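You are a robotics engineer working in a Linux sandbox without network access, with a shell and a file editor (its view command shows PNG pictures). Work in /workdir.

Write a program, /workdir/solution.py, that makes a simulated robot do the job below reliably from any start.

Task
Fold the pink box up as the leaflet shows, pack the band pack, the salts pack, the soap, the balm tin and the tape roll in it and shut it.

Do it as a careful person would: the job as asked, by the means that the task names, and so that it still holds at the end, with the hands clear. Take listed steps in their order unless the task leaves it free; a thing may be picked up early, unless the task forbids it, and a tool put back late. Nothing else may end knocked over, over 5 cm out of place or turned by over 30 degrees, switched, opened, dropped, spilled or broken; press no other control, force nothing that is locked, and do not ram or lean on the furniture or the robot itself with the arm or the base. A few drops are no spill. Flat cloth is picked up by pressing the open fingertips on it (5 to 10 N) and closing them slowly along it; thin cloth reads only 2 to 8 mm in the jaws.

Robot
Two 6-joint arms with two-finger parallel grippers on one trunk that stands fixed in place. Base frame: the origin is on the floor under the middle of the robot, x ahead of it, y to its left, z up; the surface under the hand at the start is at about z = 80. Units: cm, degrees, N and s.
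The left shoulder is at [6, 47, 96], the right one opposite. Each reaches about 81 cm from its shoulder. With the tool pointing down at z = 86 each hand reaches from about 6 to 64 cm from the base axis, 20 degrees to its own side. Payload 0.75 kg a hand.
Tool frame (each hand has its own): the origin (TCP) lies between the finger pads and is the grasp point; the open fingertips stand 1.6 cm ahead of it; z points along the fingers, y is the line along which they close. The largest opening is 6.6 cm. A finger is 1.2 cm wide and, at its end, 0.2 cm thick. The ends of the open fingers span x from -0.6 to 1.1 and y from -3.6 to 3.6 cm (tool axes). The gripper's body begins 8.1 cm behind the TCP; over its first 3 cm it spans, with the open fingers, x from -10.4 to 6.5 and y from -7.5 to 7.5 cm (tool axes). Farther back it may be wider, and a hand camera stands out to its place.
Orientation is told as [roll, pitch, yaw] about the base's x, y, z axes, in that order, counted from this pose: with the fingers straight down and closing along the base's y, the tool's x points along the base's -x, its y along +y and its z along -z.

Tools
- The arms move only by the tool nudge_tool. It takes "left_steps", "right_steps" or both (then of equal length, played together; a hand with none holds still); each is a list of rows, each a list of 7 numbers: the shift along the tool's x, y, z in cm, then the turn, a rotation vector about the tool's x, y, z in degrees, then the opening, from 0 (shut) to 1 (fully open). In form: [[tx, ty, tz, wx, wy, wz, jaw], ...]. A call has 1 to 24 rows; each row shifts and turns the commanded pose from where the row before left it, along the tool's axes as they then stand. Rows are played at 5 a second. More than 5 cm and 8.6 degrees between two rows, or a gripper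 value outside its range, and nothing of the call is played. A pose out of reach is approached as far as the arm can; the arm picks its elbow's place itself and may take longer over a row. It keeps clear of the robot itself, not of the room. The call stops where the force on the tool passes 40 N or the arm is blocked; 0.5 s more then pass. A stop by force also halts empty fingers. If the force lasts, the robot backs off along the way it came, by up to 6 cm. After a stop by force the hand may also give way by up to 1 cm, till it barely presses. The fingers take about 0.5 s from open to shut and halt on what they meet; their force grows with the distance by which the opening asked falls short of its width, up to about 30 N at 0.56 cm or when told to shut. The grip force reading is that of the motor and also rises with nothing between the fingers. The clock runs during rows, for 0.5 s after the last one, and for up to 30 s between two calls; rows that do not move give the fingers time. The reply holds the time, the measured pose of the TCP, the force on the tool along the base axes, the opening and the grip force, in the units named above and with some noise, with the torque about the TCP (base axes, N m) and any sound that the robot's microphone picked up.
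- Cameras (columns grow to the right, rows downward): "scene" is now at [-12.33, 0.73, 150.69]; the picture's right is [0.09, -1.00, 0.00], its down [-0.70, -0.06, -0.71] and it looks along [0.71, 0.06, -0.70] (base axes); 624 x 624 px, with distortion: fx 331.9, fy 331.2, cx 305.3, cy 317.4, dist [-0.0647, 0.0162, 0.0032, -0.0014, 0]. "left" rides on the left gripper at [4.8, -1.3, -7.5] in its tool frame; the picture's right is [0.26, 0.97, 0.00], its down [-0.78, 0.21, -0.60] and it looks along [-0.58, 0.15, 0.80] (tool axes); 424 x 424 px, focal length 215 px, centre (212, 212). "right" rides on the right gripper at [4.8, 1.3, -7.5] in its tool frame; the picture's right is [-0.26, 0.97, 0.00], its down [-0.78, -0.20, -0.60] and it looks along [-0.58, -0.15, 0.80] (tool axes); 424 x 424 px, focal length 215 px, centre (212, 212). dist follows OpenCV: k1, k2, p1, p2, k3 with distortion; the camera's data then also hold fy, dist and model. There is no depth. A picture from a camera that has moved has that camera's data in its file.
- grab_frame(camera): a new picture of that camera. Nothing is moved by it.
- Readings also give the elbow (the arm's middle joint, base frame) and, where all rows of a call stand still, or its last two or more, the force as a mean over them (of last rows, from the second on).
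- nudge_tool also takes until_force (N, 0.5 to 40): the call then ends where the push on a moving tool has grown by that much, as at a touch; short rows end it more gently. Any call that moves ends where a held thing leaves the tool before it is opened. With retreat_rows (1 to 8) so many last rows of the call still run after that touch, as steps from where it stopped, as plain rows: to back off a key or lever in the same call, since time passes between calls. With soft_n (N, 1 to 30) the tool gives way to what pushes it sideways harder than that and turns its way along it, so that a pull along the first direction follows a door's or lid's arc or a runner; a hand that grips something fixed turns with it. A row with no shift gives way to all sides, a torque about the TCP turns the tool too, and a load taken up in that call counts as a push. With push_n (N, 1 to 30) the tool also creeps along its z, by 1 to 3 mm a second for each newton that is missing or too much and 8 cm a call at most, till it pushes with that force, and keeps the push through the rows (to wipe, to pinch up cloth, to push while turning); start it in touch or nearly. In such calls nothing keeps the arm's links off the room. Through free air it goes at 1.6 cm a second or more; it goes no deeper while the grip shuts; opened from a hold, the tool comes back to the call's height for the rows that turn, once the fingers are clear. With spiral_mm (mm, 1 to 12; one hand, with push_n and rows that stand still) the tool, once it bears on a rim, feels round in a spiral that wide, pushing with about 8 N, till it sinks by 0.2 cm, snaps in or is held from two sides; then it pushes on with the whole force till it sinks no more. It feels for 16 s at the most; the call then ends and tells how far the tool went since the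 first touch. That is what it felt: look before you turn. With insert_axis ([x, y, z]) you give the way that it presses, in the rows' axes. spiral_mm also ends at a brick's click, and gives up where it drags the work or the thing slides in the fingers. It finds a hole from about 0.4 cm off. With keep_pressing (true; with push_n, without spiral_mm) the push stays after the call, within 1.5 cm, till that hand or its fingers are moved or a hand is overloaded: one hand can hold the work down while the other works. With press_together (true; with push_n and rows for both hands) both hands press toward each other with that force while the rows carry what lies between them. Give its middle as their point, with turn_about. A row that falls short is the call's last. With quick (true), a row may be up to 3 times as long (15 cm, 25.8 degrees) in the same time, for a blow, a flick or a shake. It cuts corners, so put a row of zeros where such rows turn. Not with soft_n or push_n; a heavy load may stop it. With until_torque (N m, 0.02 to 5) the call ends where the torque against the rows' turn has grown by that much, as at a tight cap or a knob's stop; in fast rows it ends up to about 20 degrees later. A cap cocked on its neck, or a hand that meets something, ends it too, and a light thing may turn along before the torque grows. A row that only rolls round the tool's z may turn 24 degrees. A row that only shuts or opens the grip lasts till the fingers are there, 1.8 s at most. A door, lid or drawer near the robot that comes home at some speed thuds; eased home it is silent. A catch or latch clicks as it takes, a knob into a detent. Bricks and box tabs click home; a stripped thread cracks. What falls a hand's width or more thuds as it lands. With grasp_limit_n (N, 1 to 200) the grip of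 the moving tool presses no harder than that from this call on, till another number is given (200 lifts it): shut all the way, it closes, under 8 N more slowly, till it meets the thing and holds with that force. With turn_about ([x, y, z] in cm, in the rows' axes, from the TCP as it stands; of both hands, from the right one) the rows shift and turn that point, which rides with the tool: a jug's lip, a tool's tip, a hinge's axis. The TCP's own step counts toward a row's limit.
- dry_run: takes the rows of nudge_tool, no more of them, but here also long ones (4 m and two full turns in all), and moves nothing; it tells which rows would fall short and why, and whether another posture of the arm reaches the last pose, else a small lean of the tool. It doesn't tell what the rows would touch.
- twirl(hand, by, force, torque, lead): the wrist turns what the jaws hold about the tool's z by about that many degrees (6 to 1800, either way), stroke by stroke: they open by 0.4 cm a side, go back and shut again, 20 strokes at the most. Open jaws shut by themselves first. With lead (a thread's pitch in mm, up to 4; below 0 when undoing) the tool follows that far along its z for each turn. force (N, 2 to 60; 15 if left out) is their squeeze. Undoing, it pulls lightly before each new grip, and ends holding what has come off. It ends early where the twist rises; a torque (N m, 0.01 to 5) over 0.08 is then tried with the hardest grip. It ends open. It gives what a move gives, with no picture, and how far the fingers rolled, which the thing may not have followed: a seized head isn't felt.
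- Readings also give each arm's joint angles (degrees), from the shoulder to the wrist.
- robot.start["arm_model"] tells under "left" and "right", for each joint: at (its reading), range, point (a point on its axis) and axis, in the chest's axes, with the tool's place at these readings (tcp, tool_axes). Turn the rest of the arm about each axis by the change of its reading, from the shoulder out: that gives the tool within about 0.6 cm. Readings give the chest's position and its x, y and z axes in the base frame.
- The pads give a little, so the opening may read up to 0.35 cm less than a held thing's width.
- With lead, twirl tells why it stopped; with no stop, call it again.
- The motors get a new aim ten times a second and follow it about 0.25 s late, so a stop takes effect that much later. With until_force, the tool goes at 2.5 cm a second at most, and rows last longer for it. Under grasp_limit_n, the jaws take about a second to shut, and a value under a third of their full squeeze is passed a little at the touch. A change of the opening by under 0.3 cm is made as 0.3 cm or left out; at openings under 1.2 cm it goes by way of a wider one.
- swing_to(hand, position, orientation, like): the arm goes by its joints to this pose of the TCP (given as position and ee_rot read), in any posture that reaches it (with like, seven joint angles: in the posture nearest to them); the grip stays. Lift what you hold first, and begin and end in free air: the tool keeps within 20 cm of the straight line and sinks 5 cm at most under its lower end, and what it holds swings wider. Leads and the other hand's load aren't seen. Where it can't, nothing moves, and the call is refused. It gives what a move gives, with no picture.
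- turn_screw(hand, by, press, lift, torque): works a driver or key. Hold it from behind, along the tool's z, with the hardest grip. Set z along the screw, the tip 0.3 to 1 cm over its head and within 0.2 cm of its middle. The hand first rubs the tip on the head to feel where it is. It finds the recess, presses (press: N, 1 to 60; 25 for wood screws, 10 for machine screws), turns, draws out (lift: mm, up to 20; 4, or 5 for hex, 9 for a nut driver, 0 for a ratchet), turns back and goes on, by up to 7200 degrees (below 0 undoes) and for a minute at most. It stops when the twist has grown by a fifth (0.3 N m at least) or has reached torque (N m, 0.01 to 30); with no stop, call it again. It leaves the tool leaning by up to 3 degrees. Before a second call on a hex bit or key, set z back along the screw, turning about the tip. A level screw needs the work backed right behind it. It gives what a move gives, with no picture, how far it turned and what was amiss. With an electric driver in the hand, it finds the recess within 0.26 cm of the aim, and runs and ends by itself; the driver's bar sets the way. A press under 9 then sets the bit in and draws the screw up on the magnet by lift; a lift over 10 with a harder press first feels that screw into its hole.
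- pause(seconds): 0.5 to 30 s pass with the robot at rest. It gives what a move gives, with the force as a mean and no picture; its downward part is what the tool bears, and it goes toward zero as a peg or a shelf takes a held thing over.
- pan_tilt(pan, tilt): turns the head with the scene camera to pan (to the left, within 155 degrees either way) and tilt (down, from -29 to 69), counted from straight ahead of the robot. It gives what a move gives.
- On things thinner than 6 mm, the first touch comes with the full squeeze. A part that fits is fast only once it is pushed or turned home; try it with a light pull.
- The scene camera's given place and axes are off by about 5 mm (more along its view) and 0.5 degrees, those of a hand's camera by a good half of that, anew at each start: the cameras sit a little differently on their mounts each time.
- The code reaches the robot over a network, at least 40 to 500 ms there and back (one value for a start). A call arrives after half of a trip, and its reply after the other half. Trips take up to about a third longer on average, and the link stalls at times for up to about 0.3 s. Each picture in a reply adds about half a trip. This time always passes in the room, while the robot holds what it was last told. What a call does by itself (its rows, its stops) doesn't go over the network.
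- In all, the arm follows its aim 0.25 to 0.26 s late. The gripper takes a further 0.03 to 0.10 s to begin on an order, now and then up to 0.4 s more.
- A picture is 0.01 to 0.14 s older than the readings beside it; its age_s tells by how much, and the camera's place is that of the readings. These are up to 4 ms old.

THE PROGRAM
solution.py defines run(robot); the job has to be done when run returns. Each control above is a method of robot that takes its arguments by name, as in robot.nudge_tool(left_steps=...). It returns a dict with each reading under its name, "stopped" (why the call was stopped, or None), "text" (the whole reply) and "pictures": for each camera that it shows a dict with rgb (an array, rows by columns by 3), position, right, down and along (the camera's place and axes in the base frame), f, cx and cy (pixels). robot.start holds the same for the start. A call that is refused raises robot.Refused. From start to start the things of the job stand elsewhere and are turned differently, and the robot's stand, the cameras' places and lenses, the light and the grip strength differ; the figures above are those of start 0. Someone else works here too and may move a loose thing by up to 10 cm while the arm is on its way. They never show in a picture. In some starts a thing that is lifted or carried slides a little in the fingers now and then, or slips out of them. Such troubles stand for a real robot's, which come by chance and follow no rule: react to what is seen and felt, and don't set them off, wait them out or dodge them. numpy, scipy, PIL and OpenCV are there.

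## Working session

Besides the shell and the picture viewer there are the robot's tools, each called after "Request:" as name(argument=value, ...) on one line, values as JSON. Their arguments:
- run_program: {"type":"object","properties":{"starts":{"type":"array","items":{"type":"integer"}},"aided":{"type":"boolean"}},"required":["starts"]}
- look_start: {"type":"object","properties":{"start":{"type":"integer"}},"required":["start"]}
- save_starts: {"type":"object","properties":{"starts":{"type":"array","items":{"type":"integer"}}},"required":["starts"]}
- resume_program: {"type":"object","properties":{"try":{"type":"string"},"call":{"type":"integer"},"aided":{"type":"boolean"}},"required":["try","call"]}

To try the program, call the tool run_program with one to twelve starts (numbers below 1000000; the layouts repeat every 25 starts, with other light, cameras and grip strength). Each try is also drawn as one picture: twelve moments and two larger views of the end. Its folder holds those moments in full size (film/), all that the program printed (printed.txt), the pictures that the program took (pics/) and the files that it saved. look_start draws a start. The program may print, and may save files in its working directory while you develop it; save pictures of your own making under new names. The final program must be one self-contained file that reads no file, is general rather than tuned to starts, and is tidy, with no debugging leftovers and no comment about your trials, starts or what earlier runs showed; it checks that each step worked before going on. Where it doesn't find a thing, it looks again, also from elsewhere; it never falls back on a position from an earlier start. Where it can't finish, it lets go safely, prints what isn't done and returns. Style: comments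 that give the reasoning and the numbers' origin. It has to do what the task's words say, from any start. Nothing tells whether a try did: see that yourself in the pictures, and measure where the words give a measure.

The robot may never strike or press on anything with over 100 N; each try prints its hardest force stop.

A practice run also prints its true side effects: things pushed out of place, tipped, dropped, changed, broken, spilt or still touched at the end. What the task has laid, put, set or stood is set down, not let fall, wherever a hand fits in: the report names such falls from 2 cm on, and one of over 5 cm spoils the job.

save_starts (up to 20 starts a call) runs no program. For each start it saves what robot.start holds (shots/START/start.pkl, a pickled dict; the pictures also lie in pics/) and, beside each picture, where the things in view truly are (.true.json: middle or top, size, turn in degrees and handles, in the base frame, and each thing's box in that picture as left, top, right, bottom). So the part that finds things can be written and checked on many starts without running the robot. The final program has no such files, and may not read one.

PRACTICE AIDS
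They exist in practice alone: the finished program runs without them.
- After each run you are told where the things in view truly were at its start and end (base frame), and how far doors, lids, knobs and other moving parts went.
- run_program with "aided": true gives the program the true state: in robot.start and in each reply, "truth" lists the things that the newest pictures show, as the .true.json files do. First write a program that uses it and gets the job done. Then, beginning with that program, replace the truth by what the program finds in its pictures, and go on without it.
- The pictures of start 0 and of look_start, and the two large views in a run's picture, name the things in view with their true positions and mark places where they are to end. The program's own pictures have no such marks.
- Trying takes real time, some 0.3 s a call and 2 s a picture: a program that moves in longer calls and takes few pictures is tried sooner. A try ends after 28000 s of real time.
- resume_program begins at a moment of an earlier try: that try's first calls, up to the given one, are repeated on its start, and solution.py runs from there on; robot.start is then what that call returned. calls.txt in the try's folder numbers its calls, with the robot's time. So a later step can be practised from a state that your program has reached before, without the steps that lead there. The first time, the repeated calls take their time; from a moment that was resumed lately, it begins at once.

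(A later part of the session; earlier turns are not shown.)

```bash
cd /workdir && wc -l src/*.py && cat src/55_pack.py
```

```text
    59 src/00_head.py
   336 src/10_arm.py
   111 src/20_model.py
   358 src/30_vision.py
   152 src/35_goods.py
   138 src/40_moves.py
    32 src/45_look.py
   487 src/50_job.py
   274 src/55_pack.py
   130 src/57_lid.py
    78 src/58_main.py
    16 src/60_run.py
    22 src/dbg.py
    96 src/dev_job.py
    20 src/e1.py
    19 src/e2.py
    23 src/e3.py
    58 src/exp_base.py
    46 src/kin.py
    33 src/lib0.py
    24 src/x1.py
    36 src/x10.py
    10 src/x11.py
    28 src/x12.py
    28 src/x13.py
    28 src/x13_lid_ok.py
    33 src/x14.py
    37 src/x15.py
     4 src/x16.py
    37 src/x17.py
    45 src/x2.py
    11 src/x20.py
    15 src/x21.py
    33 src/x22.py
    14 src/x23.py
     3 src/x24.py
     9 src/x25.py
    22 src/x26.py
    34 src/x3.py
    12 src/x4.py
     6 src/x5.py
    25 src/x6.py
    19 src/x7.py
    36 src/x8.py
    11 src/x9.py
  3048 total


    # ------------------------------------------------------------ packing

    def stand_back(self):
        """Take the left hand out of the head's view and the right hand's way."""
        self.left.travel(Pose(self.box.at(-2, 10, 16), self.box.R @ DOWN, OPEN), CLEAR)

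    def search(self, good):
        """Look for a thing with the head, and then with each hand from above the box and the bench."""
        self.stand_back()
        if good.find(self.view()):
            return
        for arm, y in ((self.left, self.box.p[1]), (self.left, 6), (self.right, -14), (self.right, -28)):
            for x in (32, 44):
                arm.travel(Pose([x, y, TABLE + 16], DOWN, OPEN), TABLE + 16)
                seen = good.find(self.view(arm))
                if seen or x == 44 and arm is self.right:
                    self.right.travel(PARKED, TABLE + 16)
                if seen:
                    return
            self.stand_back()
        raise Trouble("the %s is nowhere to be seen" % good.name)

    def take_stock(self):
        """Look into the box: it may have been shoved, and one thing may have knocked another away."""
        # From here the whole floor shows between the fingers.
        self.left.travel(Pose(self.box.at(-8, -0.5, 16), self.box.R @ DOWN, OPEN), CLEAR)
        self.look(self.left)
        view = self.view(self.left)
        for good in self.goods:
            if good.handled and good.p is not None and not good.find(view, within=8):
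                good.p = None
            self.trace("check %s %s %s %.2f" % (self.is_in(good), good.p is not None and (good.p - self.box.p) @ self.box.R, "EDGE" * (good.stance is not FLAT), good.misfit))

    def from_walls(self, points):
        """How far points lie inside the walls. The double front wall ends at its slots, 7.35 cm out."""
        return (vec(HALF_X - CARD / 2, 7.35) - np.abs((points - self.box.p) @ self.box.R)[..., :2]).min(-1)

    def blocked(self, good, points):
        """Which points lie on another thing, or within 0.6 cm of a wall: the fingers thicken toward its top."""
        inside = self.from_walls(points)
        others = [other.covers(points) for other in self.goods if other is not good and other.p is not None]
        return np.any([(-1.55 < inside) & (inside < 0.6), *others], axis=0)

    def room(self, good, p, side):
        """How many cm, up to 2, are free for the fingers on both sides of a thing that lies at p."""
        steps = np.arange(0, 2, 0.1)
        tips = np.array([[(x, y * (good.size[1] / 2 + step), 0) for x in (-0.9, 0, 0.9) for y in (-1, 1)]
                         for step in steps])
        hit = self.blocked(good, p + tips @ turn(Z, side).T).any(1)
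        return steps[hit.argmax()] if hit.any() else 2.0

    def free_place(self, good, near, side, room, within):
        """The nearest place, on the same side of the walls, where a thing lies clear and the fingers have room."""
        grid = np.arange(-within, within + 0.1, 0.5)
        for shift in sorted(((x, y, 0) for x in grid for y in grid), key=np.linalg.norm):
            p = near + self.box.R @ shift
            if (self.from_walls(p) * self.from_walls(near) > 0
                    and not self.blocked(good, p + good.footprint(side, 0.7)).any()
                    and self.room(good, p, side) >= room):
                return p
        return near

    def way_to_hold(self, arm, good, place, steepest, skew):
        """Side and least lean with which the arm gets at a thing, and also at a place for it.

        The hand may be turned toward the shoulder by skew; the jaws then turn the thing square.
        """
        home = bearing(arm.chain.shoulder - good.p)
        if good.round:
            off = max(range(-75, 91, 15), key=lambda a: self.room(good, good.p, home + a) - abs(a) / 1000)
        else:
            off = wrap(good.yaw - home, 180)
        side = home + off - np.clip(off, -skew, skew)
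        for lean in range(0, steepest + 1, 5):
            for s in (side, side + 180)[:2 if lean == 0 else 1]:
                poses = good.held(good.p, s, lean), good.held(*place, lean)
                if all(arm.ease([pose.but(3 * Z), pose], elbow=33) > 0 for pose in poses):
                    return s, lean
        return None

    def confirm(self, arm, good):
        """Look at a thing from close by. Returns by how much it is turned, or None if it is not as last seen."""
        before = dict(vars(good))
        found = good.find(self.view(arm), within=14)
        self.trace("found %s %s %s %.0f m%.2f %s" % (found, good.name, good.p, good.yaw, good.misfit, "EDGE" * (good.stance is not FLAT)), arm)
        good.askew = found and good.misfit > 0.18
        if before["askew"] and (good.askew or not found):
            # What leans on something fits no stance, and looks different from each side: the first guess is tried.
            vars(good).update(before, askew=False)
        elif not found:
            good.p = None
            return None
        turned = 0.0 if good.round else wrap(good.yaw - before["yaw"], 180)
        same = np.linalg.norm((good.p - before["p"])[:2]) < 3 and abs(turned) < 15 and good.stance is before["stance"]
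        return turned if same else None

    def shove(self, arm, good, side, lean, to):
        """Slide a thing by the fingertips on its top. They stand apart on a disc, as the tape roll is hollow."""
        top = good.held(good.p, side, lean, 3.4 if good.round else 0.0)
        top.tip[2] = TABLE + CARD * (self.from_walls(good.p) > 0) + good.size[2] + 0.5 * sin(lean)
        arm.move(top.but(4.5 * Z), speed=8)
        arm.settle(0.2, 2)
        if arm.move(top.but(0.8 * Z), *ramp(top.but(0.8 * Z), top.but(press=8), 3), speed=4):
            top = top.but(np.clip(arm.pose().tip[2] - top.tip[2], -0.4, 0.4) * Z, press=4)
            # The box tends to slide along by a third of the way.
            arm.move(top, top.but(1.3 * (to - good.p)), speed=3)
        self.trace("shoved %s" % (to - good.p), arm)
        arm.move(arm.goal.but(0.8 * Z, press=0), arm.goal.but(7 * Z, press=0), speed=8)
        arm.grip(OPEN)
        good.p = to

    def pick(self, arm, good, side, lean):
        """Take hold of a thing, unless it is not as it was last seen or first has to be slid clear."""
        pose = good.held(good.p, side, lean, OPEN)
        arm.travel(pose.but(-6.5 * pose.R[:, 2]), CLEAR)
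        turned = self.confirm(arm, good)
        if turned is None or good.set_down and self.is_in(good):
            return False
        side, good.handled = side + turned, True
        room = self.room(good, good.p, side)
        clear = good.p if room > 1.15 else self.free_place(good, good.p, side, 1.7, 4)
        self.trace("side %.0f lean %d room %.1f" % (side, lean, room), arm)
        if clear is not good.p:
            self.shove(arm, good, side, lean, clear)
        elif self.grasp(arm, good, good.held(good.p, side, lean, min(OPEN, good.size[1] + np.clip(room, 1.0, 1.8)))):
            return True
        if arm is self.left and self.from_walls(good.p) > -7:
            self.take_stock()
        return False

    def grasp(self, arm, good, pose):
        arm.move(pose.but(-3.2 * pose.R[:, 2]), speed=8)
        arm.settle(0.15, 2)
        # A hand that stays high has a fingertip on top of something.
        if arm.move(pose, speed=5) and arm.pose().tip[2] < pose.tip[2] + 0.9:
            # Far out, the arm may sink a centimetre past its aim.
            arm.settle(0.35, 3, free=False)
            self.trace("around", arm)
            arm.move(pose.but(gap=0), rest=6, grasp_limit_n=GENTLE)
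            self.trace("gripped", arm)
            if self.holds(arm, good):
                return True
        arm.grip(pose.gap)
        arm.move(arm.goal.but(-7 * pose.R[:, 2]), speed=8)
        return False

    @staticmethod
    def holds(arm, good):
        return abs(arm.width - good.size[1] + 0.1) < 0.55 and arm.reply[arm.name + "_finger_force"] > 2.5

    def lay_flat(self, arm, good):
        """Tip what the hand holds on edge past its point of balance (31 degrees at most), and let it sink."""
        held, across = arm.goal, turn(Z, good.yaw) @ Y

        def tipped(way):
            T, foot = turn(np.cross(Z, way * across), 42), good.p + way * good.size[1] / 2 * across
            return held.but(tip=foot + T @ (held.tip - foot) + 0.2 * Z, R=T @ held.R)

        # Tipped the first way, the tin comes to lie with its label up.
        end = tipped(max((-1, 1), key=lambda way: min(0, arm.ease([held, tipped(way)]))))
        arm.move(held.toward(end, 0.5).but(0.5 * Z), end, speed=5)
        arm.move(arm.goal.but(gap=good.size[1] + 2.4), speed=3, rest=2)
        arm.move(arm.goal.but(-7 * arm.goal.R[:, 2]), speed=6)
        self.trace("laid flat", arm)
        good.p = None

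    def carry(self, arm, good, pose):
        """Bring what the hand holds to a pose, going on after a stop for as long as it is held."""
        good.p, good.set_down = None, False
        for _ in range(3):
            try:
                return arm.travel(pose, TABLE + CARRY + 1, 18, carrying=True)
            except Trouble:
                if not self.holds(arm, good):
                    raise Trouble("the %s slipped out" % good.name) from None

    def put(self, arm, good, p, side, lean):
        """Set down what the hand holds. It is pushed a millimetre home, so that it cannot drop."""
        pose = good.held(p, side, lean)
        if not (arm.move(pose.but(CARRY * Z), pose.but(1.2 * Z), speed=8, carrying=True) and self.holds(arm, good)):
            raise Trouble("the %s did not get to its place" % good.name)
        arm.settle(0.2, 1, free=False)
        arm.move(pose.but(-0.1 * Z), speed=4, rest=2)
        self.trace("down", arm)
        arm.move(arm.goal.but(gap=good.size[1] + 0.8), rest=2)
        arm.move(arm.goal.but(-3.5 * pose.R[:, 2]), arm.goal.but(-8.5 * pose.R[:, 2]))
        arm.grip(OPEN)
        good.p, good.yaw, good.set_down = p, side, True

    def is_in(self, good):
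        """Whether a thing lies flat in the box, clear of where the wings and the flap will come."""
        if good.p is None or good.stance is not FLAT:
            return False
        x, y, _ = ((good.p + good.footprint(good.yaw) - self.box.p) @ self.box.R).T
        return np.abs(x).max() < 9.9 and -6.3 < y.min() and y.max() < 7.6

    def stow(self, good, lean):
        """Carry what the left hand holds to its slot, or beside it if something has slid there."""
        arm = self.left
        # A flatter hand would meet the near wall, so the thing may come down on an edge first.
        upright = min(lean, 25 if good.slot[0] < -5 else 30)

        def slot():
            p, side = self.box.at(*good.slot, CARD + good.size[0] / 2 * sin(lean - upright)), self.box.yaw + 180
            return self.free_place(good, p, side, 0.9, 12), side

        self.carry(arm, good, good.held(*slot(), upright).but((CARRY + 2) * Z))
        self.look(arm)
        self.put(arm, good, *slot(), upright)
        if not good.find(self.view(arm), within=4):
            good.p = None
        self.trace("packed %s %s" % (self.is_in(good), good.p is not None and (good.p - self.box.p) @ self.box.R))

    def pack(self, good):
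        """What the left hand cannot reach, the right one brings to the bench before the box."""
        left, right = self.left, self.right
        for attempt in range(10):
            if good.p is None:
                self.search(good)
            # What has slipped into the box is still taken up and set down, if the fingers get at it.
            if self.is_in(good) and (good.set_down or attempt > 7):
                good.set_down = True
                return
            slot, spot = (self.box.at(*good.slot, CARD), self.box.yaw + 180), (self.handover, -110.0)
            # From a lean of 30 degrees on, the right gripper would brush the timer behind the tray.
            choices = [(left, slot, 30, 0), (right, spot, 20, 0), (right, spot, 25, 14),
                       (left, slot, 40, 22), (right, spot, 45, 22)]
            if self.handover[1] > self.box.at(0, FRONT_Y)[1] - 6:
                del choices[1:3]    # there is little room between the tray and the box
            for arm, *choice in choices:
                way = self.way_to_hold(arm, good, *choice)
                if way:
                    break
            else:
                good.p = None
                raise Trouble("the %s is out of reach" % good.name)
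            if arm is right:
                self.stand_back()
            if self.pick(arm, good, *way):
                if good.stance is not FLAT:
                    self.lay_flat(arm, good)
                elif arm is left:
                    self.stow(good, way[1])
                else:
                    self.carry(right, good, good.held(*spot, way[1]).but(CARRY * Z))
                    self.put(right, good, *spot, way[1])
            if arm is right:
                right.travel(PARKED, TABLE + 14)
        raise Trouble("the %s could not be packed" % good.name)

    def pack_all(self, x, y):
        if self.handover is None:
            self.stand_back()
            view = self.view()
            for good in self.goods:
                if not good.find(view):
                    self.search(good)
                self.trace("seen %s %s %.0f" % (good.name, good.p, good.yaw))
            # The tray ends within 7 cm of the goods' middles.
            xs, ys, _ = np.array([good.p for good in self.goods]).T
            self.handover = vec(max(36, xs.min() + 2), min(max(2, ys.max() + 11), self.box.at(0, FRONT_Y)[1] - 5), TABLE)
        else:
            self.take_stock()
        for _ in range(3):
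            # What has fallen goes first, as it may lie on the others.
            for good in sorted(self.goods, key=lambda good: good.set_down or not good.handled):
                self.pack(good)
            self.bring(x, y)
            self.take_stock()
            if all(self.is_in(good) for good in self.goods):
                return
        raise Trouble("the goods do not all lie in the box")
```

```bash
cd /workdir && cat src/50_job.py
```

```text
# ---------------------------------------------------------------- the job

PRESS = 12.0        # N on the fingertip that holds the card down
CLEAR = TABLE + 9   # fingertips this high pass over every wall but the upright lid
GENTLE = 8.0        # N on the goods: their cartons are light
CARRY = 6.5         # cm that a carried thing is lifted: the walls are 5 cm high
# On a flat panel the outer fingertip has to hover below the card's face, whose height makes 2.6
# degrees across the jaws. The hand's tilt is known to a degree only, so several dips are tried;
# with the deeper ones, where that tip may stick on the bench, it is set some cm nearer the edge.
DIPS = ((-2.7, 0.0), (-3.3, 0.2), (-2.9, 0.15), (-3.6, 0.2), (-2.2, 0.0))
PARKED = Pose([30, -35, 105], DOWN, OPEN)
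# The creases as the rolled front wall holds them.
LOCKED = {"side-": 90, "side+": 90, "front ear-": 90, "front ear+": 90, "front": 90, "top": 85, "inner": 95}


class Job:
    def __init__(self, robot):
        self.robot = robot
        self.left, self.right = Arm(robot, "left"), Arm(robot, "right")
        self.left.other, self.right.other = self.right, self.left
        self.box, self.head, self.handover, self.locked = None, None, None, False
        self.goods = make_goods()

    # ------------------------------------------------------------ looking

    def view(self, arm=None):
        name = arm.name if arm else "scene"
        picture = self.robot.grab_frame(camera=name)["pictures"][name]
        if arm and len(arm.sights) < 8 and arm.width > OPEN - 0.08:
            arm.mount = find_mount(View(picture, arm))
        view = View(picture, arm)
        # How far the camera may be off, in degrees and cm; a first sight of the box narrows it.
        off = (1.5 if arm.sights else 4.0, 0.3) if arm else (0.05, 0.05) if self.head else (0.4, 0.5)
        view.spread = np.repeat([math.radians(off[0]), off[1]], 3)
        if self.head and not arm:
            view.given = view.p, view.R = self.head
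            view.pivot = view.p
        return view

    def look(self, arm, hinges=None):
        """Measure the box, and with it where the hand truly is. hinges is as for survey."""
        hinges = hinges or {}
        if arm.adrift:
            arm.find_command()
        for attempt in range(4):
            # One picture hardly tells a shift of the hand from a turn, so the shift must not build up.
            arm.offset = arm.stand + 0.6 * (arm.offset - arm.stand)
            scene, close = self.view(), self.view(arm)
            box = survey(scene, close, self.box, hinges)
            lenient = 0.06 * attempt
            good = scene.found > (0.68 - lenient) * scene.shown and close.found > max(14, (0.52 - lenient) * close.shown)
            self.looked(arm, scene, close, box, hinges, good)
            if good:
                self.box, self.head = box, (scene.p, scene.R)
                arm.sight(close.pivot, rot(close.correction()[0]) @ arm.pose().R)
            arm.goal = arm.pose().but(gap=arm.goal.gap)
            if good:
                return
            arm.move(arm.goal.but(3 * Z), rest=3)       # more of the box shows from higher up
        raise Trouble("the box does not look as it should")

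    def find_box(self):
        for arm in (self.left, self.right):
            arm.mount = find_mount(View(self.robot.start["pictures"][arm.name], arm))
        self.right.travel(PARKED, 100)
        self.box = find_blank(self.view(), Box(45, 25, 0), range(-180, 180, 3))
        self.look(self.left)

    # ------------------------------------------------------------ folding

    def across(self, name, side=1, lean=0.0, beyond=0.0):
        """The section through the middle of a crease, or of a line so far beyond it."""
        panel = PANELS[name]
        R, t = self.box.frames()[panel.parent]
        middle = panel.pivot + beyond * panel.out
        if name.startswith("wing"):
            middle[1] = 22.2        # the wing's edge is straight only from 18.3 to 26.1
        return Section(R @ middle + t, R @ panel.out, side, lean)

    def grasp_for(self, name, tilts):
        """Side and lean with which the arm gets through the tilts at its ease."""
        def merit(grasp):
            section = self.across(name, *grasp)
            ease = self.left.ease([section.pinning(1.5, t, 6.0, 0) for t in tilts])
            return min(ease, 8) - abs(grasp[1]) / 5 + ease / 100
        return max(((side, lean) for side in (1, -1) for lean in (0, 14, -14, 24, -24)), key=merit)

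    def at_stake(self, name):
        """The creases that work on this one may bend, with the angles that they may be at."""
        angle, sides = self.box.angle, ("side-", "side+")
        hinges = {name: (-45, 112) if "ear" in name else (max(0.0, angle[name] - 35), 112)}
        if name in sides and angle[name] > 25 > angle["front ear" + name[-1]]:
            # A side that is bent right over presses its ears backward.
            hinges.update({ear + name[-1]: (-45, 0) for ear in ("front ear", "back ear")})
        elif "ear" in name and not self.locked:
            hinges = {"side" + name[-1]: (50, 100), **hinges}
        elif name == "front":
            # The wall pushes on the ears, and they on the sides.
            hinges = {**dict.fromkeys(sides, (55, 100)), **hinges}
        return hinges

    def check_still_at(self, station):
        if np.linalg.norm(self.box.p - station.p) > 3.5 or abs(self.box.yaw - station.yaw) > 12:
            raise Trouble("the box has crept away")

    def stroke(self, section, length, start, end, inset, hold, knack):
        """One pinch of a panel between its edge and the card inside its crease.

        knack holds what the strokes before it have taught: how many have slipped off the
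        flat panel, how much harder than usual to press, and how hard to pinch (N).
        """
        arm = self.left
        # Pictures don't tell a few degrees from none; taking the panel for flat does no harm.
        flat = start < 13
        start, (tilt, inward) = (0.0, DIPS[knack["slips"] % len(DIPS)]) if flat else (start, (1.0, 0.0))
        # Joint friction adds to the push as the arm stretches, and takes from it as it draws in.
        drawing = section.out @ unit((section.origin - arm.chain.shoulder) * vec(1, 1, 0))
        steady = 13 + 2 * drawing + min(0.0, knack["harder"]) / 2
        firm = 19.5 + 4 * drawing + knack["harder"] if flat else steady + 2
        inset = min(inset, OPEN - 0.55 - length * cos(start) - CARD / 2 * sin(start), 1.5 if flat else OPEN)
        steps = stroke_path(length, inset, start, end, tilt, 44 if flat else 53)
        section.origin -= section.out * inward
        # The outer finger comes down well outside the panel, and then moves in.
        wide = min(1.2, max(0.0, inset - 0.6)) if start > 35 else 2.0
        arm.move(section.pose(wide - inset, 6.5, tilt, OPEN), section.pose(wide - inset, 1.6, tilt, OPEN),
                 section.pose(-inset, 1.1, tilt, OPEN))
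        arm.settle(0.12 if start < 20 else 0.25, 2, free=start < 20)
        done = arm.move(*ramp(arm.goal, section.pinning(inset, tilt, OPEN, PRESS), 3))
        # The touch tells the card's height better than the camera: 3 mm make some 15 N.
        higher = np.clip(arm.pose().tip[2] - arm.goal.tip[2], -0.4, 0.4) * Z
        section.origin += higher
        arm.goal = arm.goal.but(higher)
        spare = slid = 0.0
        if done and not steps[0][3]:
            # The jaws close till the outer finger has the edge, and tell where it lies.
            before, pinned, squeeze = arm.pose(), arm.goal.but(press=steady + 4), OPEN - steps[0][2] + 1.4
            done = arm.move(pinned, pinned.but(squeeze=squeeze), rest=4, grasp_limit_n=12)
            for _ in range(2):
                if done and flat and arm.width > steps[0][2] + 0.25:
                    tilt += 0.7     # the outer fingertip has stuck on the bench, short of the edge
                    done = arm.move(section.pinning(inset, tilt, OPEN, pinned.press, squeeze), rest=3)
            now = arm.pose()
            if done and flat and now.gap < steps[0][2] - 0.6:
                # Dragging on the bench, the outer fingertip has drawn the inner one onto the crease. That goes back.
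                self.trace("reseat %.2f" % (now.gap - steps[0][2]))
                shift = (now.tip - arm.goal.tip) @ section.out - (steps[0][2] - now.gap) / 2 - 0.1
                pinned = arm.goal.but(shift * section.out, gap=steps[0][2], squeeze=0.0)
                done = arm.move(pinned, rest=2) and arm.move(pinned.but(squeeze=1.4), rest=4)
                now = arm.pose()
            slid = (now.tip - before.tip) @ section.out + (before.gap - now.gap) / 2
            spare = now.gap - steps[0][2]
            self.trace("pinch tilt %.1f slid %.2f spare %.2f dz %.2f" % (tilt, slid, spare, section.origin[2] - TABLE))
            section.origin += section.out * ((now.tip - section.origin) @ section.out - now.gap / 2 + inset)
            if done:
                arm.goal = section.pinning(inset, tilt, now.gap, pinned.press, 1.0)
            if flat and spare < -0.8:
                # The outer fingertip went over the card.
                knack["slips"] += 1
                steps = []
            elif start > 20 and spare < -1.0:
                # The edge slides on the finger already, and the panel has risen.
                start = math.degrees(math.acos(cos(start) + (spare + 0.3) / length))
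                steps, spare = stroke_path(length, inset, start, end, tilt, 53, True), 0.0
        if done and steps:
            # While the edge is locked on the finger the jaws keep their force; once it slides,
            # they have to close in step with the arm.
            path = [section.pinning(inset, t, gap + (0 if sliding else spare), np.interp(t, (22, 40), (firm, steady)),
                                    0.1 if sliding else 0.7 if angle - t > 28 else 1.2)
                    for angle, t, gap, sliding in steps]
            # A fresh crease is at its stiffest just before it yields, at about 15 degrees.
            rows = [pose for a, b, step in zip(path, path[1:], steps) for pose in ramp(a, b, 1 + (step[0] < 25))]
            if flat and knack["pinch"] < 11:
                done, rows = arm.move(*rows[:3], speed=6.5, grasp_limit_n=11), rows[3:]
            pinch = min(knack["pinch"], 11 if flat else 8) if start < 25 else 11
            pinch = pinch if flat or start > 40 else min(pinch, knack["light"])
            done = done and arm.move(*rows, speed=6.5, grasp_limit_n=pinch)
            if done and hold:
                arm.wait(hold)
            self.trace("stroke %.0f>%.0f press %.0f/%.0f" % (start, steps[-1][0], firm, steady))
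            # The panel is eased back to rest while the blank is still held, or it would jump.
            lost = done and arm.width < path[-1].gap - 1.0
            reached = np.argmin([np.linalg.norm(pose.tip - arm.goal.tip) for pose in path])
            back = [section.pinning(inset, t, min(OPEN, gap + 0.4), 4) for angle, t, gap, _ in steps[reached::-1]
                    if angle > spring_back(steps[reached][0]) - 7 and not lost]
            slack = arm.goal.but(press=4)
            arm.move(slack, *(ramp(slack, back[1], 3) + back[2:] if len(back) > 1 else []), speed=7)
            if lost and flat:
                knack.update(slips=knack["slips"] + 1, harder=min(3, knack["harder"] + 1), pinch=knack["pinch"] + 0.5)
        knack["harder"] -= 3 * (not done and knack["harder"] > -8)
        # Jaws that open while tilted would drive the lower finger into the bench: lift first.
        lifted = arm.goal.but(0.8 * Z, gap=arm.width, press=0.0, squeeze=0.0)
        arm.move(*ramp(arm.goal.but(gap=arm.width, squeeze=0.0), lifted, 2),
                 lifted.but(1.5 * Z, gap=min(OPEN, arm.width + 1.5)), section.pose(-inset, 7.5, 0, OPEN))

    def fold(self, name, least, end, hold=3.0):
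        """Fold a panel till it stays at least so far up, bending it to end for that.

        The card keeps about 0.55 of a fold, and 0.6 of one that is held for some seconds.
        """
        arm = self.left
        crease, hinges, beyond = name, [name], 0.0
        length = PANELS[name].length
        inset = length + 0.2
        if name == "inner":         # the two creases of the wall's top act as one between them
            crease, hinges, beyond, length, inset = "top", ["top", "inner"], 0.33, 5.1, 4.0
        elif name == "front":       # the bent top of the wall serves as its edge
            length, inset = 5.1, 2.0
        elif name.startswith("wing"):       # farther in, the outer fingertip may slip over the edge
            inset = length - 0.35
        grasp, station = self.grasp_for(crease, range(-3, 58, 10)), self.box
        # Close to the flap, too few edges show to aim by.
        lookout = (-8, 15) if name == "flap" else (-2, 7.5)
        knack, near_misses = dict(slips=0, harder=1.0, pinch=11.0, light=11.0), 0
        if name == "inner":
            # The crease that yields first takes the whole bend. It has to be the one next to
            # the front wall, and a hard pinch would buckle the other.
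            knack.update(pinch=4.5, light=4.5)
        for attempt in range(16):
            if name == "flap" or attempt == 0:
                arm.travel(self.across(crease, *grasp, beyond).pose(*lookout, 0, OPEN), CLEAR)
            self.look(arm, self.at_stake(crease))
            angle = max(0.0, sum(self.box.angle[h] for h in hinges))
            # More strokes add next to nothing once two have gone the whole way.
            if angle >= least or angle >= least - 4 and near_misses >= 1:
                return
            near_misses += angle >= least - 6
            self.check_still_at(station)
            self.stroke(self.across(crease, *grasp, beyond), length, angle, end, inset,
                        hold if angle > 22 else 0, knack)
        raise Trouble("the %s panel would not fold" % name)

    def fold_ear(self, name, least):
        """One fingertip pins the floor in the corner and the other swings the ear round it."""
        arm = self.left
        sx, sy = (1 if name[-1] == "+" else -1), (1 if name.startswith("back") else -1)

        def path():
            along, inward = self.box.R @ vec(0, -sy, 0), self.box.R @ vec(-sx, 0, 0)
            # The pinning finger also backs the side wall: were that to lean in, the ear
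            # would dig into the floor. The finger widens by 2.3 cm toward the camera,
            # which faces the robot, so at the far wall it stands closer and leans.
            side = 1 if np.cross(-along, Z) @ (self.box.R @ X) < 0 else -1
            a, b, lean = (3.4, 1.2, 7.0 * sy) if sx > 0 else (3.4, 1.7, 0.0)
            swing = ((55, 6.5), (32, 6.5), (10, 6.5), (-10, 6.1), (-28, 5.3), (-44, 4.2),
                     (-56, 3.0), (-62, 1.7), (-64, 0.4))
            if self.box.angle[name] > 62:
                # To go farther, the ear has to pass the pin, and ends at the finger's back.
                a, b, lean = 3.6, 5.8, 0.0
                swing = ((16, 6.5), (24, 5.1), (38, 3.9), (56, 3.1), (74, 2.8), (84, 2.7))
            pin = self.box.at(sx * HALF_X, sy * EAR_Y) + a * along + b * inward
            return [Section(pin, -cos(t) * along - sin(t) * inward, side, lean).pinning(0, 3, gap, 14)
                    for t, gap in swing]

        station = self.box
        for _ in range(5):
            arm.travel(path()[0].but(7 * Z, press=0), TABLE + 7)
            self.look(arm, self.at_stake(name))
            self.check_still_at(station)
            if self.box.angle[name] >= least:
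                return
            poses = path()
            arm.move(poses[0].but(6 * Z, press=0), poses[0].but(0.8 * Z, press=0))
            done = arm.move(*ramp(arm.goal, poses[0], 2), *poses[1:], speed=6, rest=10, grasp_limit_n=9)
            self.trace("ear")
            if done:
                arm.move(*[p.but(press=4) for p in poses[-2:-5:-1]])
            arm.move(arm.goal.but(0.6 * Z, press=0), arm.goal.but(7 * Z, press=0))
            arm.grip(OPEN)
        raise Trouble("the %s would not fold" % name)

    def raise_front(self):
        """Raise the front wall and lay its inner wall over the ears.

        The wall springs back, so the right hand holds it up, with the inner wall half
        over, till the left hand has come from pinning the floor and squeezes it home.
        """
        left, right = self.left, self.right

        def vee(wall, gap, up, off, press=0.0):
            """The lower fingertip is on the wall's outer face, so far up it."""
            lower = vec(0, CARD / 2) + up * heading(wall) + (CARD / 2 + off) * heading(wall - 90)
            return self.at_front(-8.5, side).pose(*(lower - gap * heading(tilt)), tilt, gap, press)

        side = -1
        for tilt in (-42, -46, -50, -54):       # a flatter hand reaches farther
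            if right.ease([vee(45, OPEN, 3.8, 0), vee(90, 2, 3.8, 0)]) > 4:
                break
        self.pin_floor(-5.5, 3.5)       # in line with the push, or the box would swing round the pin
        wall = min(self.box.angle["front"] + 1, 60)
        if not right.sights:
            # The first sight is taken from where the whole box shows.
            facing = self.box.R @ turn(Z, 70) @ turn(Y, -15) @ DOWN
            right.travel(right.in_reach(Pose(self.box.at(-7, -16, 11), facing, OPEN), 2), TABLE + 11)
            self.look(right)
        right.travel(vee(wall, OPEN, 9.5, 2.6), TABLE + 8)
        self.look(right)
        right.move(vee(wall, 3.7, 6.5, 1.2))
        right.settle(0.2, 3)
        # The upper fingertip keeps the inner wall well above the ears: on them, it would drag them along.
        push = [vee(wall, 3.7, 4.7, 1.1), vee(wall, 3.7, 4.2, 0.5)] + [vee(a, 3.7, 4.2, 0) for a in np.linspace(wall, 90, 6)]
        beyond = 0.0
        for _ in range(4):
            done = right.move(*push, speed=4, rest=2)
            # The inner wall lies about level, however far the front wall has come.
            wall = self.likeliest_front([dict(front=a, top=level - a, inner=0) for a in range(51, 97, 2)
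                                         for level in (160, 170, 180)])["front"]
            self.trace("wall up %d" % wall, right)
            if wall > 86 or not done:
                break
            # The hand bends under the push, by up to a centimetre that its readings don't show.
            beyond += min(0.6, 3.5 * cos(wall))
            push = [vee(90, 3.7, 4.2, -beyond)]
        if wall < 76 or right.width > right.goal.gap + 0.7:
            raise Trouble("the front wall would not come up")
        for up, press in ((3.7, 0), (3.0, 3), (2.3, 3)):
            right.move(vee(90, 2.8, up, 0.1 - beyond + 0.4 * (not done), press), speed=2, rest=2)
        self.trace("half over", right)

    def pin_floor(self, x, y):
        arm = self.left
        arm.travel(Pose(self.box.at(x, y, 8), self.box.R @ DOWN, 3.0), CLEAR)
        for press in (PRESS + 3, PRESS, PRESS - 3):
            self.look(arm, self.at_stake("front"))
            pin = Pose(self.box.at(x, y, CARD), self.box.R @ DOWN, 3.0, press)
            arm.move(pin.but(0.8 * Z, press=0))
            arm.settle(0.15, 2)
            if arm.move(*ramp(arm.goal, pin, 3)):
                return
            arm.move(pin.but(8 * Z, press=0))
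        raise Trouble("the floor could not be pinned")

    def likeliest_front(self, guesses):
        """Which of some angles the front wall's creases are at, seen with the head alone."""
        scene, wall = self.view(), moved_by(["front"])
        self.box = fit([scene], self.box, slide=2, spin=4, reach=(10, 6, 3, 2, 2), only=~wall)
        return max(guesses, key=lambda angles: likeness([scene], self.box.copy(**angles), wall))

    def roll_inner(self):
        """Swing the inner wall down between the jaws, with the outer finger at the wall's top."""
        left, right = self.left, self.right

        def cage(touch, tilt, slack=0.0, press=0.0, squeeze=0.0):
            gap = (vec(CARD / 2, WALL + CARD / 2) - touch) @ heading(tilt) + slack
            return self.at_front(8.0).pose(*touch, tilt, gap, press, squeeze)

        def on_face(inner, reach):
            return front_profile(90, inner, reach)[2]

        pin, left.clicks, right.clicks = left.goal, 0, 0
        left.move(*ramp(pin, pin.but(0.8 * Z, press=0), 2), pin.but(8.5 * Z, press=0))
        wide = cage(on_face(200, 3.1), 4, 2.2)
        left.move(wide.but(3.5 * Z))
        left.settle(0.15)
        straddles = left.move(wide, speed=6, grasp_limit_n=200)
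        self.trace("straddled")
        # The fingertip passes the edge upright: on a tilted finger the edge would stick.
        foot, tilt = vec(-2.7, 0.45), 3
        if straddles:
            left.move(*ramp(wide, cage(on_face(204, 3.1), 4, 0.5), 3), cage(on_face(216, 3.2), 4, 0.3),
                      cage(on_face(230, 3.4), 4), cage(on_face(244, 3.6), 4), cage(foot, tilt, press=3), speed=2, rest=2)
        self.trace("240")
        if left.pose().tip[2] > TABLE + 2.1:
            raise Trouble("the inner wall would not come down")
        right.move(right.goal.but(self.box.R @ -Y * 0.5, press=0, gap=4.0))
        right.move(right.goal.but(-8 * right.goal.R[:, 2]))
        # From 247 degrees on the tabs scrape over the floor and have to lift the wall's top.
        # That takes a push at the very edge, slanting upward, and some seconds.
        for slant in (14, -4, 20, -10, 14):
            left.move(cage(foot, tilt), cage(foot, slant), speed=3)     # a tight grip would tilt the box along
            tilt, pose = slant, cage(vec(-0.8, 0.5), slant, squeeze=0.7)
            left.move(pose.but(gap=max(pose.gap, 0.9)), rest=4)
            for _ in range(4 if slant > 0 else 1):
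                self.trace("squeezed %d" % tilt)
                if left.width > left.goal.gap + 0.1:
                    left.wait(2.5)
            if left.width < left.goal.gap + 0.1:
                break
            foot[0] = (4.3 * sin(tilt) - left.width - 0.3) / cos(tilt)
        left.move(cage(vec(-0.8, 0.9), 0, squeeze=0.9), speed=3, rest=8)
        self.trace("upright")
        left.move(left.goal.but(gap=3.5, squeeze=0), rest=2)
        left.move(left.goal.but(7 * Z))
        left.grip(OPEN)
        right.travel(PARKED, 100)
        # Without a click the wall may stand on its tabs, or have sprung back.
        sprung = [dict(front=a, top=85, inner=15) for a in range(10, 75, 4)]
        angles = LOCKED if left.clicks + right.clicks else self.likeliest_front([LOCKED] + sprung)
        self.box.angle.update(angles)
        if angles is not LOCKED:
            raise Trouble("the front wall has sprung back")

    def roll_front(self):
        if self.box.angle["inner"] < 60:
            if self.box.angle["front"] < 30:
                self.fold("front", 38, 88)
            self.raise_front()
            self.roll_inner()
        self.click_tabs()
        self.box.angle.update(LOCKED)
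        self.locked = True

    def at_front(self, x, side=1):
        return Section(self.box.at(x, FRONT_Y), self.box.R @ -Y, side)

    def click_tabs(self):
        """Press the double wall's top down, which drives the tabs through their slots."""
        arm = self.left
        for attempt in range(3):
            if attempt:
                # The tabs stand on the floor beside the slots: squeeze the wall's foot again.
                foot = self.at_front(6 if attempt == 2 else -6).pose(-0.8, 1.0, 0, 1.0)
                wide = foot.but(self.box.R @ Y * 0.8, gap=5.5)
                arm.travel(wide, TABLE + 8)
                arm.move(foot.but(squeeze=1.0), foot.but(-0.4 * Z, squeeze=1.0), speed=2, rest=8, grasp_limit_n=200)
                self.trace("tab")
                arm.move(foot.but(gap=4.0), rest=2)
                arm.move(arm.goal.but(7 * Z), arm.goal.but(7 * Z, gap=OPEN))

            def on_top(z, press=0.0):
                return Pose(self.box.at(0, FRONT_Y + 0.4, WALL + CARD + z), self.box.R @ turn(Z, 90) @ DOWN, OPEN, press)

            arm.travel(on_top(4), TABLE + 8)
            self.look(arm, {"front": (30, 95)})
            if self.box.angle["front"] < 80:
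                self.box.angle.update(top=85, inner=15)
                break
            arm.move(on_top(0.7))
            arm.settle(0.15, 2)
            arm.move(*ramp(arm.goal, on_top(0, PRESS), 4), rest=10)
            self.trace("top pressed")
            arm.move(*ramp(arm.goal, on_top(0.7), 2), on_top(4))
            if self.left.clicks + self.right.clicks:
                return
        raise Trouble("the front wall did not lock")

    def drag(self, x, y, yaw):
        """Slide the blank, with both fingertips pressed on its floor."""
        arm = self.left
        arm.travel(Pose(self.box.at(0, 0, 7), self.box.R @ DOWN, OPEN), TABLE + 7)
        self.look(arm)
        start = Pose(self.box.at(0, 0, CARD), self.box.R @ DOWN, OPEN, 8)
        arm.move(start.but(0.8 * Z, press=0))
        arm.move(*ramp(arm.goal, start, 2), start.but(tip=vec(x, y, TABLE + CARD), R=turn(Z, yaw) @ DOWN), speed=5)
        self.trace("dragged")
        arm.move(arm.goal.but(7 * Z, press=0))
        self.box = self.box.moved(x, y, yaw)
        self.look(arm)

    def place(self, x, y, yaw):
        """Move the box by its near side wall."""
        arm = self.left
        goal = Box(x, y, yaw)

        def holding(box, side):
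            return Section(box.at(-HALF_X, 0), box.R @ -X, side).pose(0, 2.8, 0, 0)

        side = max((1, -1), key=lambda s: arm.ease([holding(b, s) for b in (self.box, goal)]))
        arm.travel(holding(self.box, side).but(5 * Z, gap=OPEN), CLEAR)
        self.look(arm, {} if self.locked else {"side-": (50, 105)})
        start, end = holding(self.box, side), holding(goal, side)
        lean = self.box.R @ -X * 3.8 * cos(self.box.angle["side-"])
        arm.move(start.but(lean + 3.5 * Z, gap=5), start.but(lean, gap=5))
        arm.move(start, speed=4, rest=4, grasp_limit_n=14)
        # Lifted a little, the box rubs on the bench with its own weight only.
        arm.move(start.but(0.6 * Z), end.but(0.6 * Z), end, speed=6)
        arm.settle(0.3, 1, free=False)
        lean = goal.R @ -X * 3.8 * cos(self.box.angle["side-"])
        arm.move(end.but(lean, gap=5), speed=4)
        arm.move(end.but(lean + 5 * Z, gap=5), end.but(5 * Z, gap=OPEN))
        self.box.p, self.box.R = goal.p, goal.R
        self.look(arm, {} if self.locked else {"side-": (50, 105)})

    def straighten(self, name):
        """Push a side wall upright, with the floor pinned: its crease's friction keeps it there."""
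        if self.box.angle[name] > 86:
            return
        arm = self.left
        side = self.grasp_for(name, [3])[0]
        arm.travel(self.across(name, side).pose(-2.8, 8, 0, OPEN), CLEAR)
        self.look(arm, self.at_stake(name))
        section = self.across(name, side)
        arm.move(section.pose(-2.8, 1.1, 4, OPEN))
        arm.move(*ramp(arm.goal, section.pinning(2.8, 4, OPEN, 9), 2), section.pinning(2.8, 4, 2.6, 9), speed=3,
                 rest=5, grasp_limit_n=6)
        self.trace("straight")
        arm.move(section.pinning(2.8, 4, 5.0, 4), section.pose(-2.8, 1.1, 4, OPEN), section.pose(-2.8, 8, 0, OPEN))
        self.look(arm, self.at_stake(name))
```

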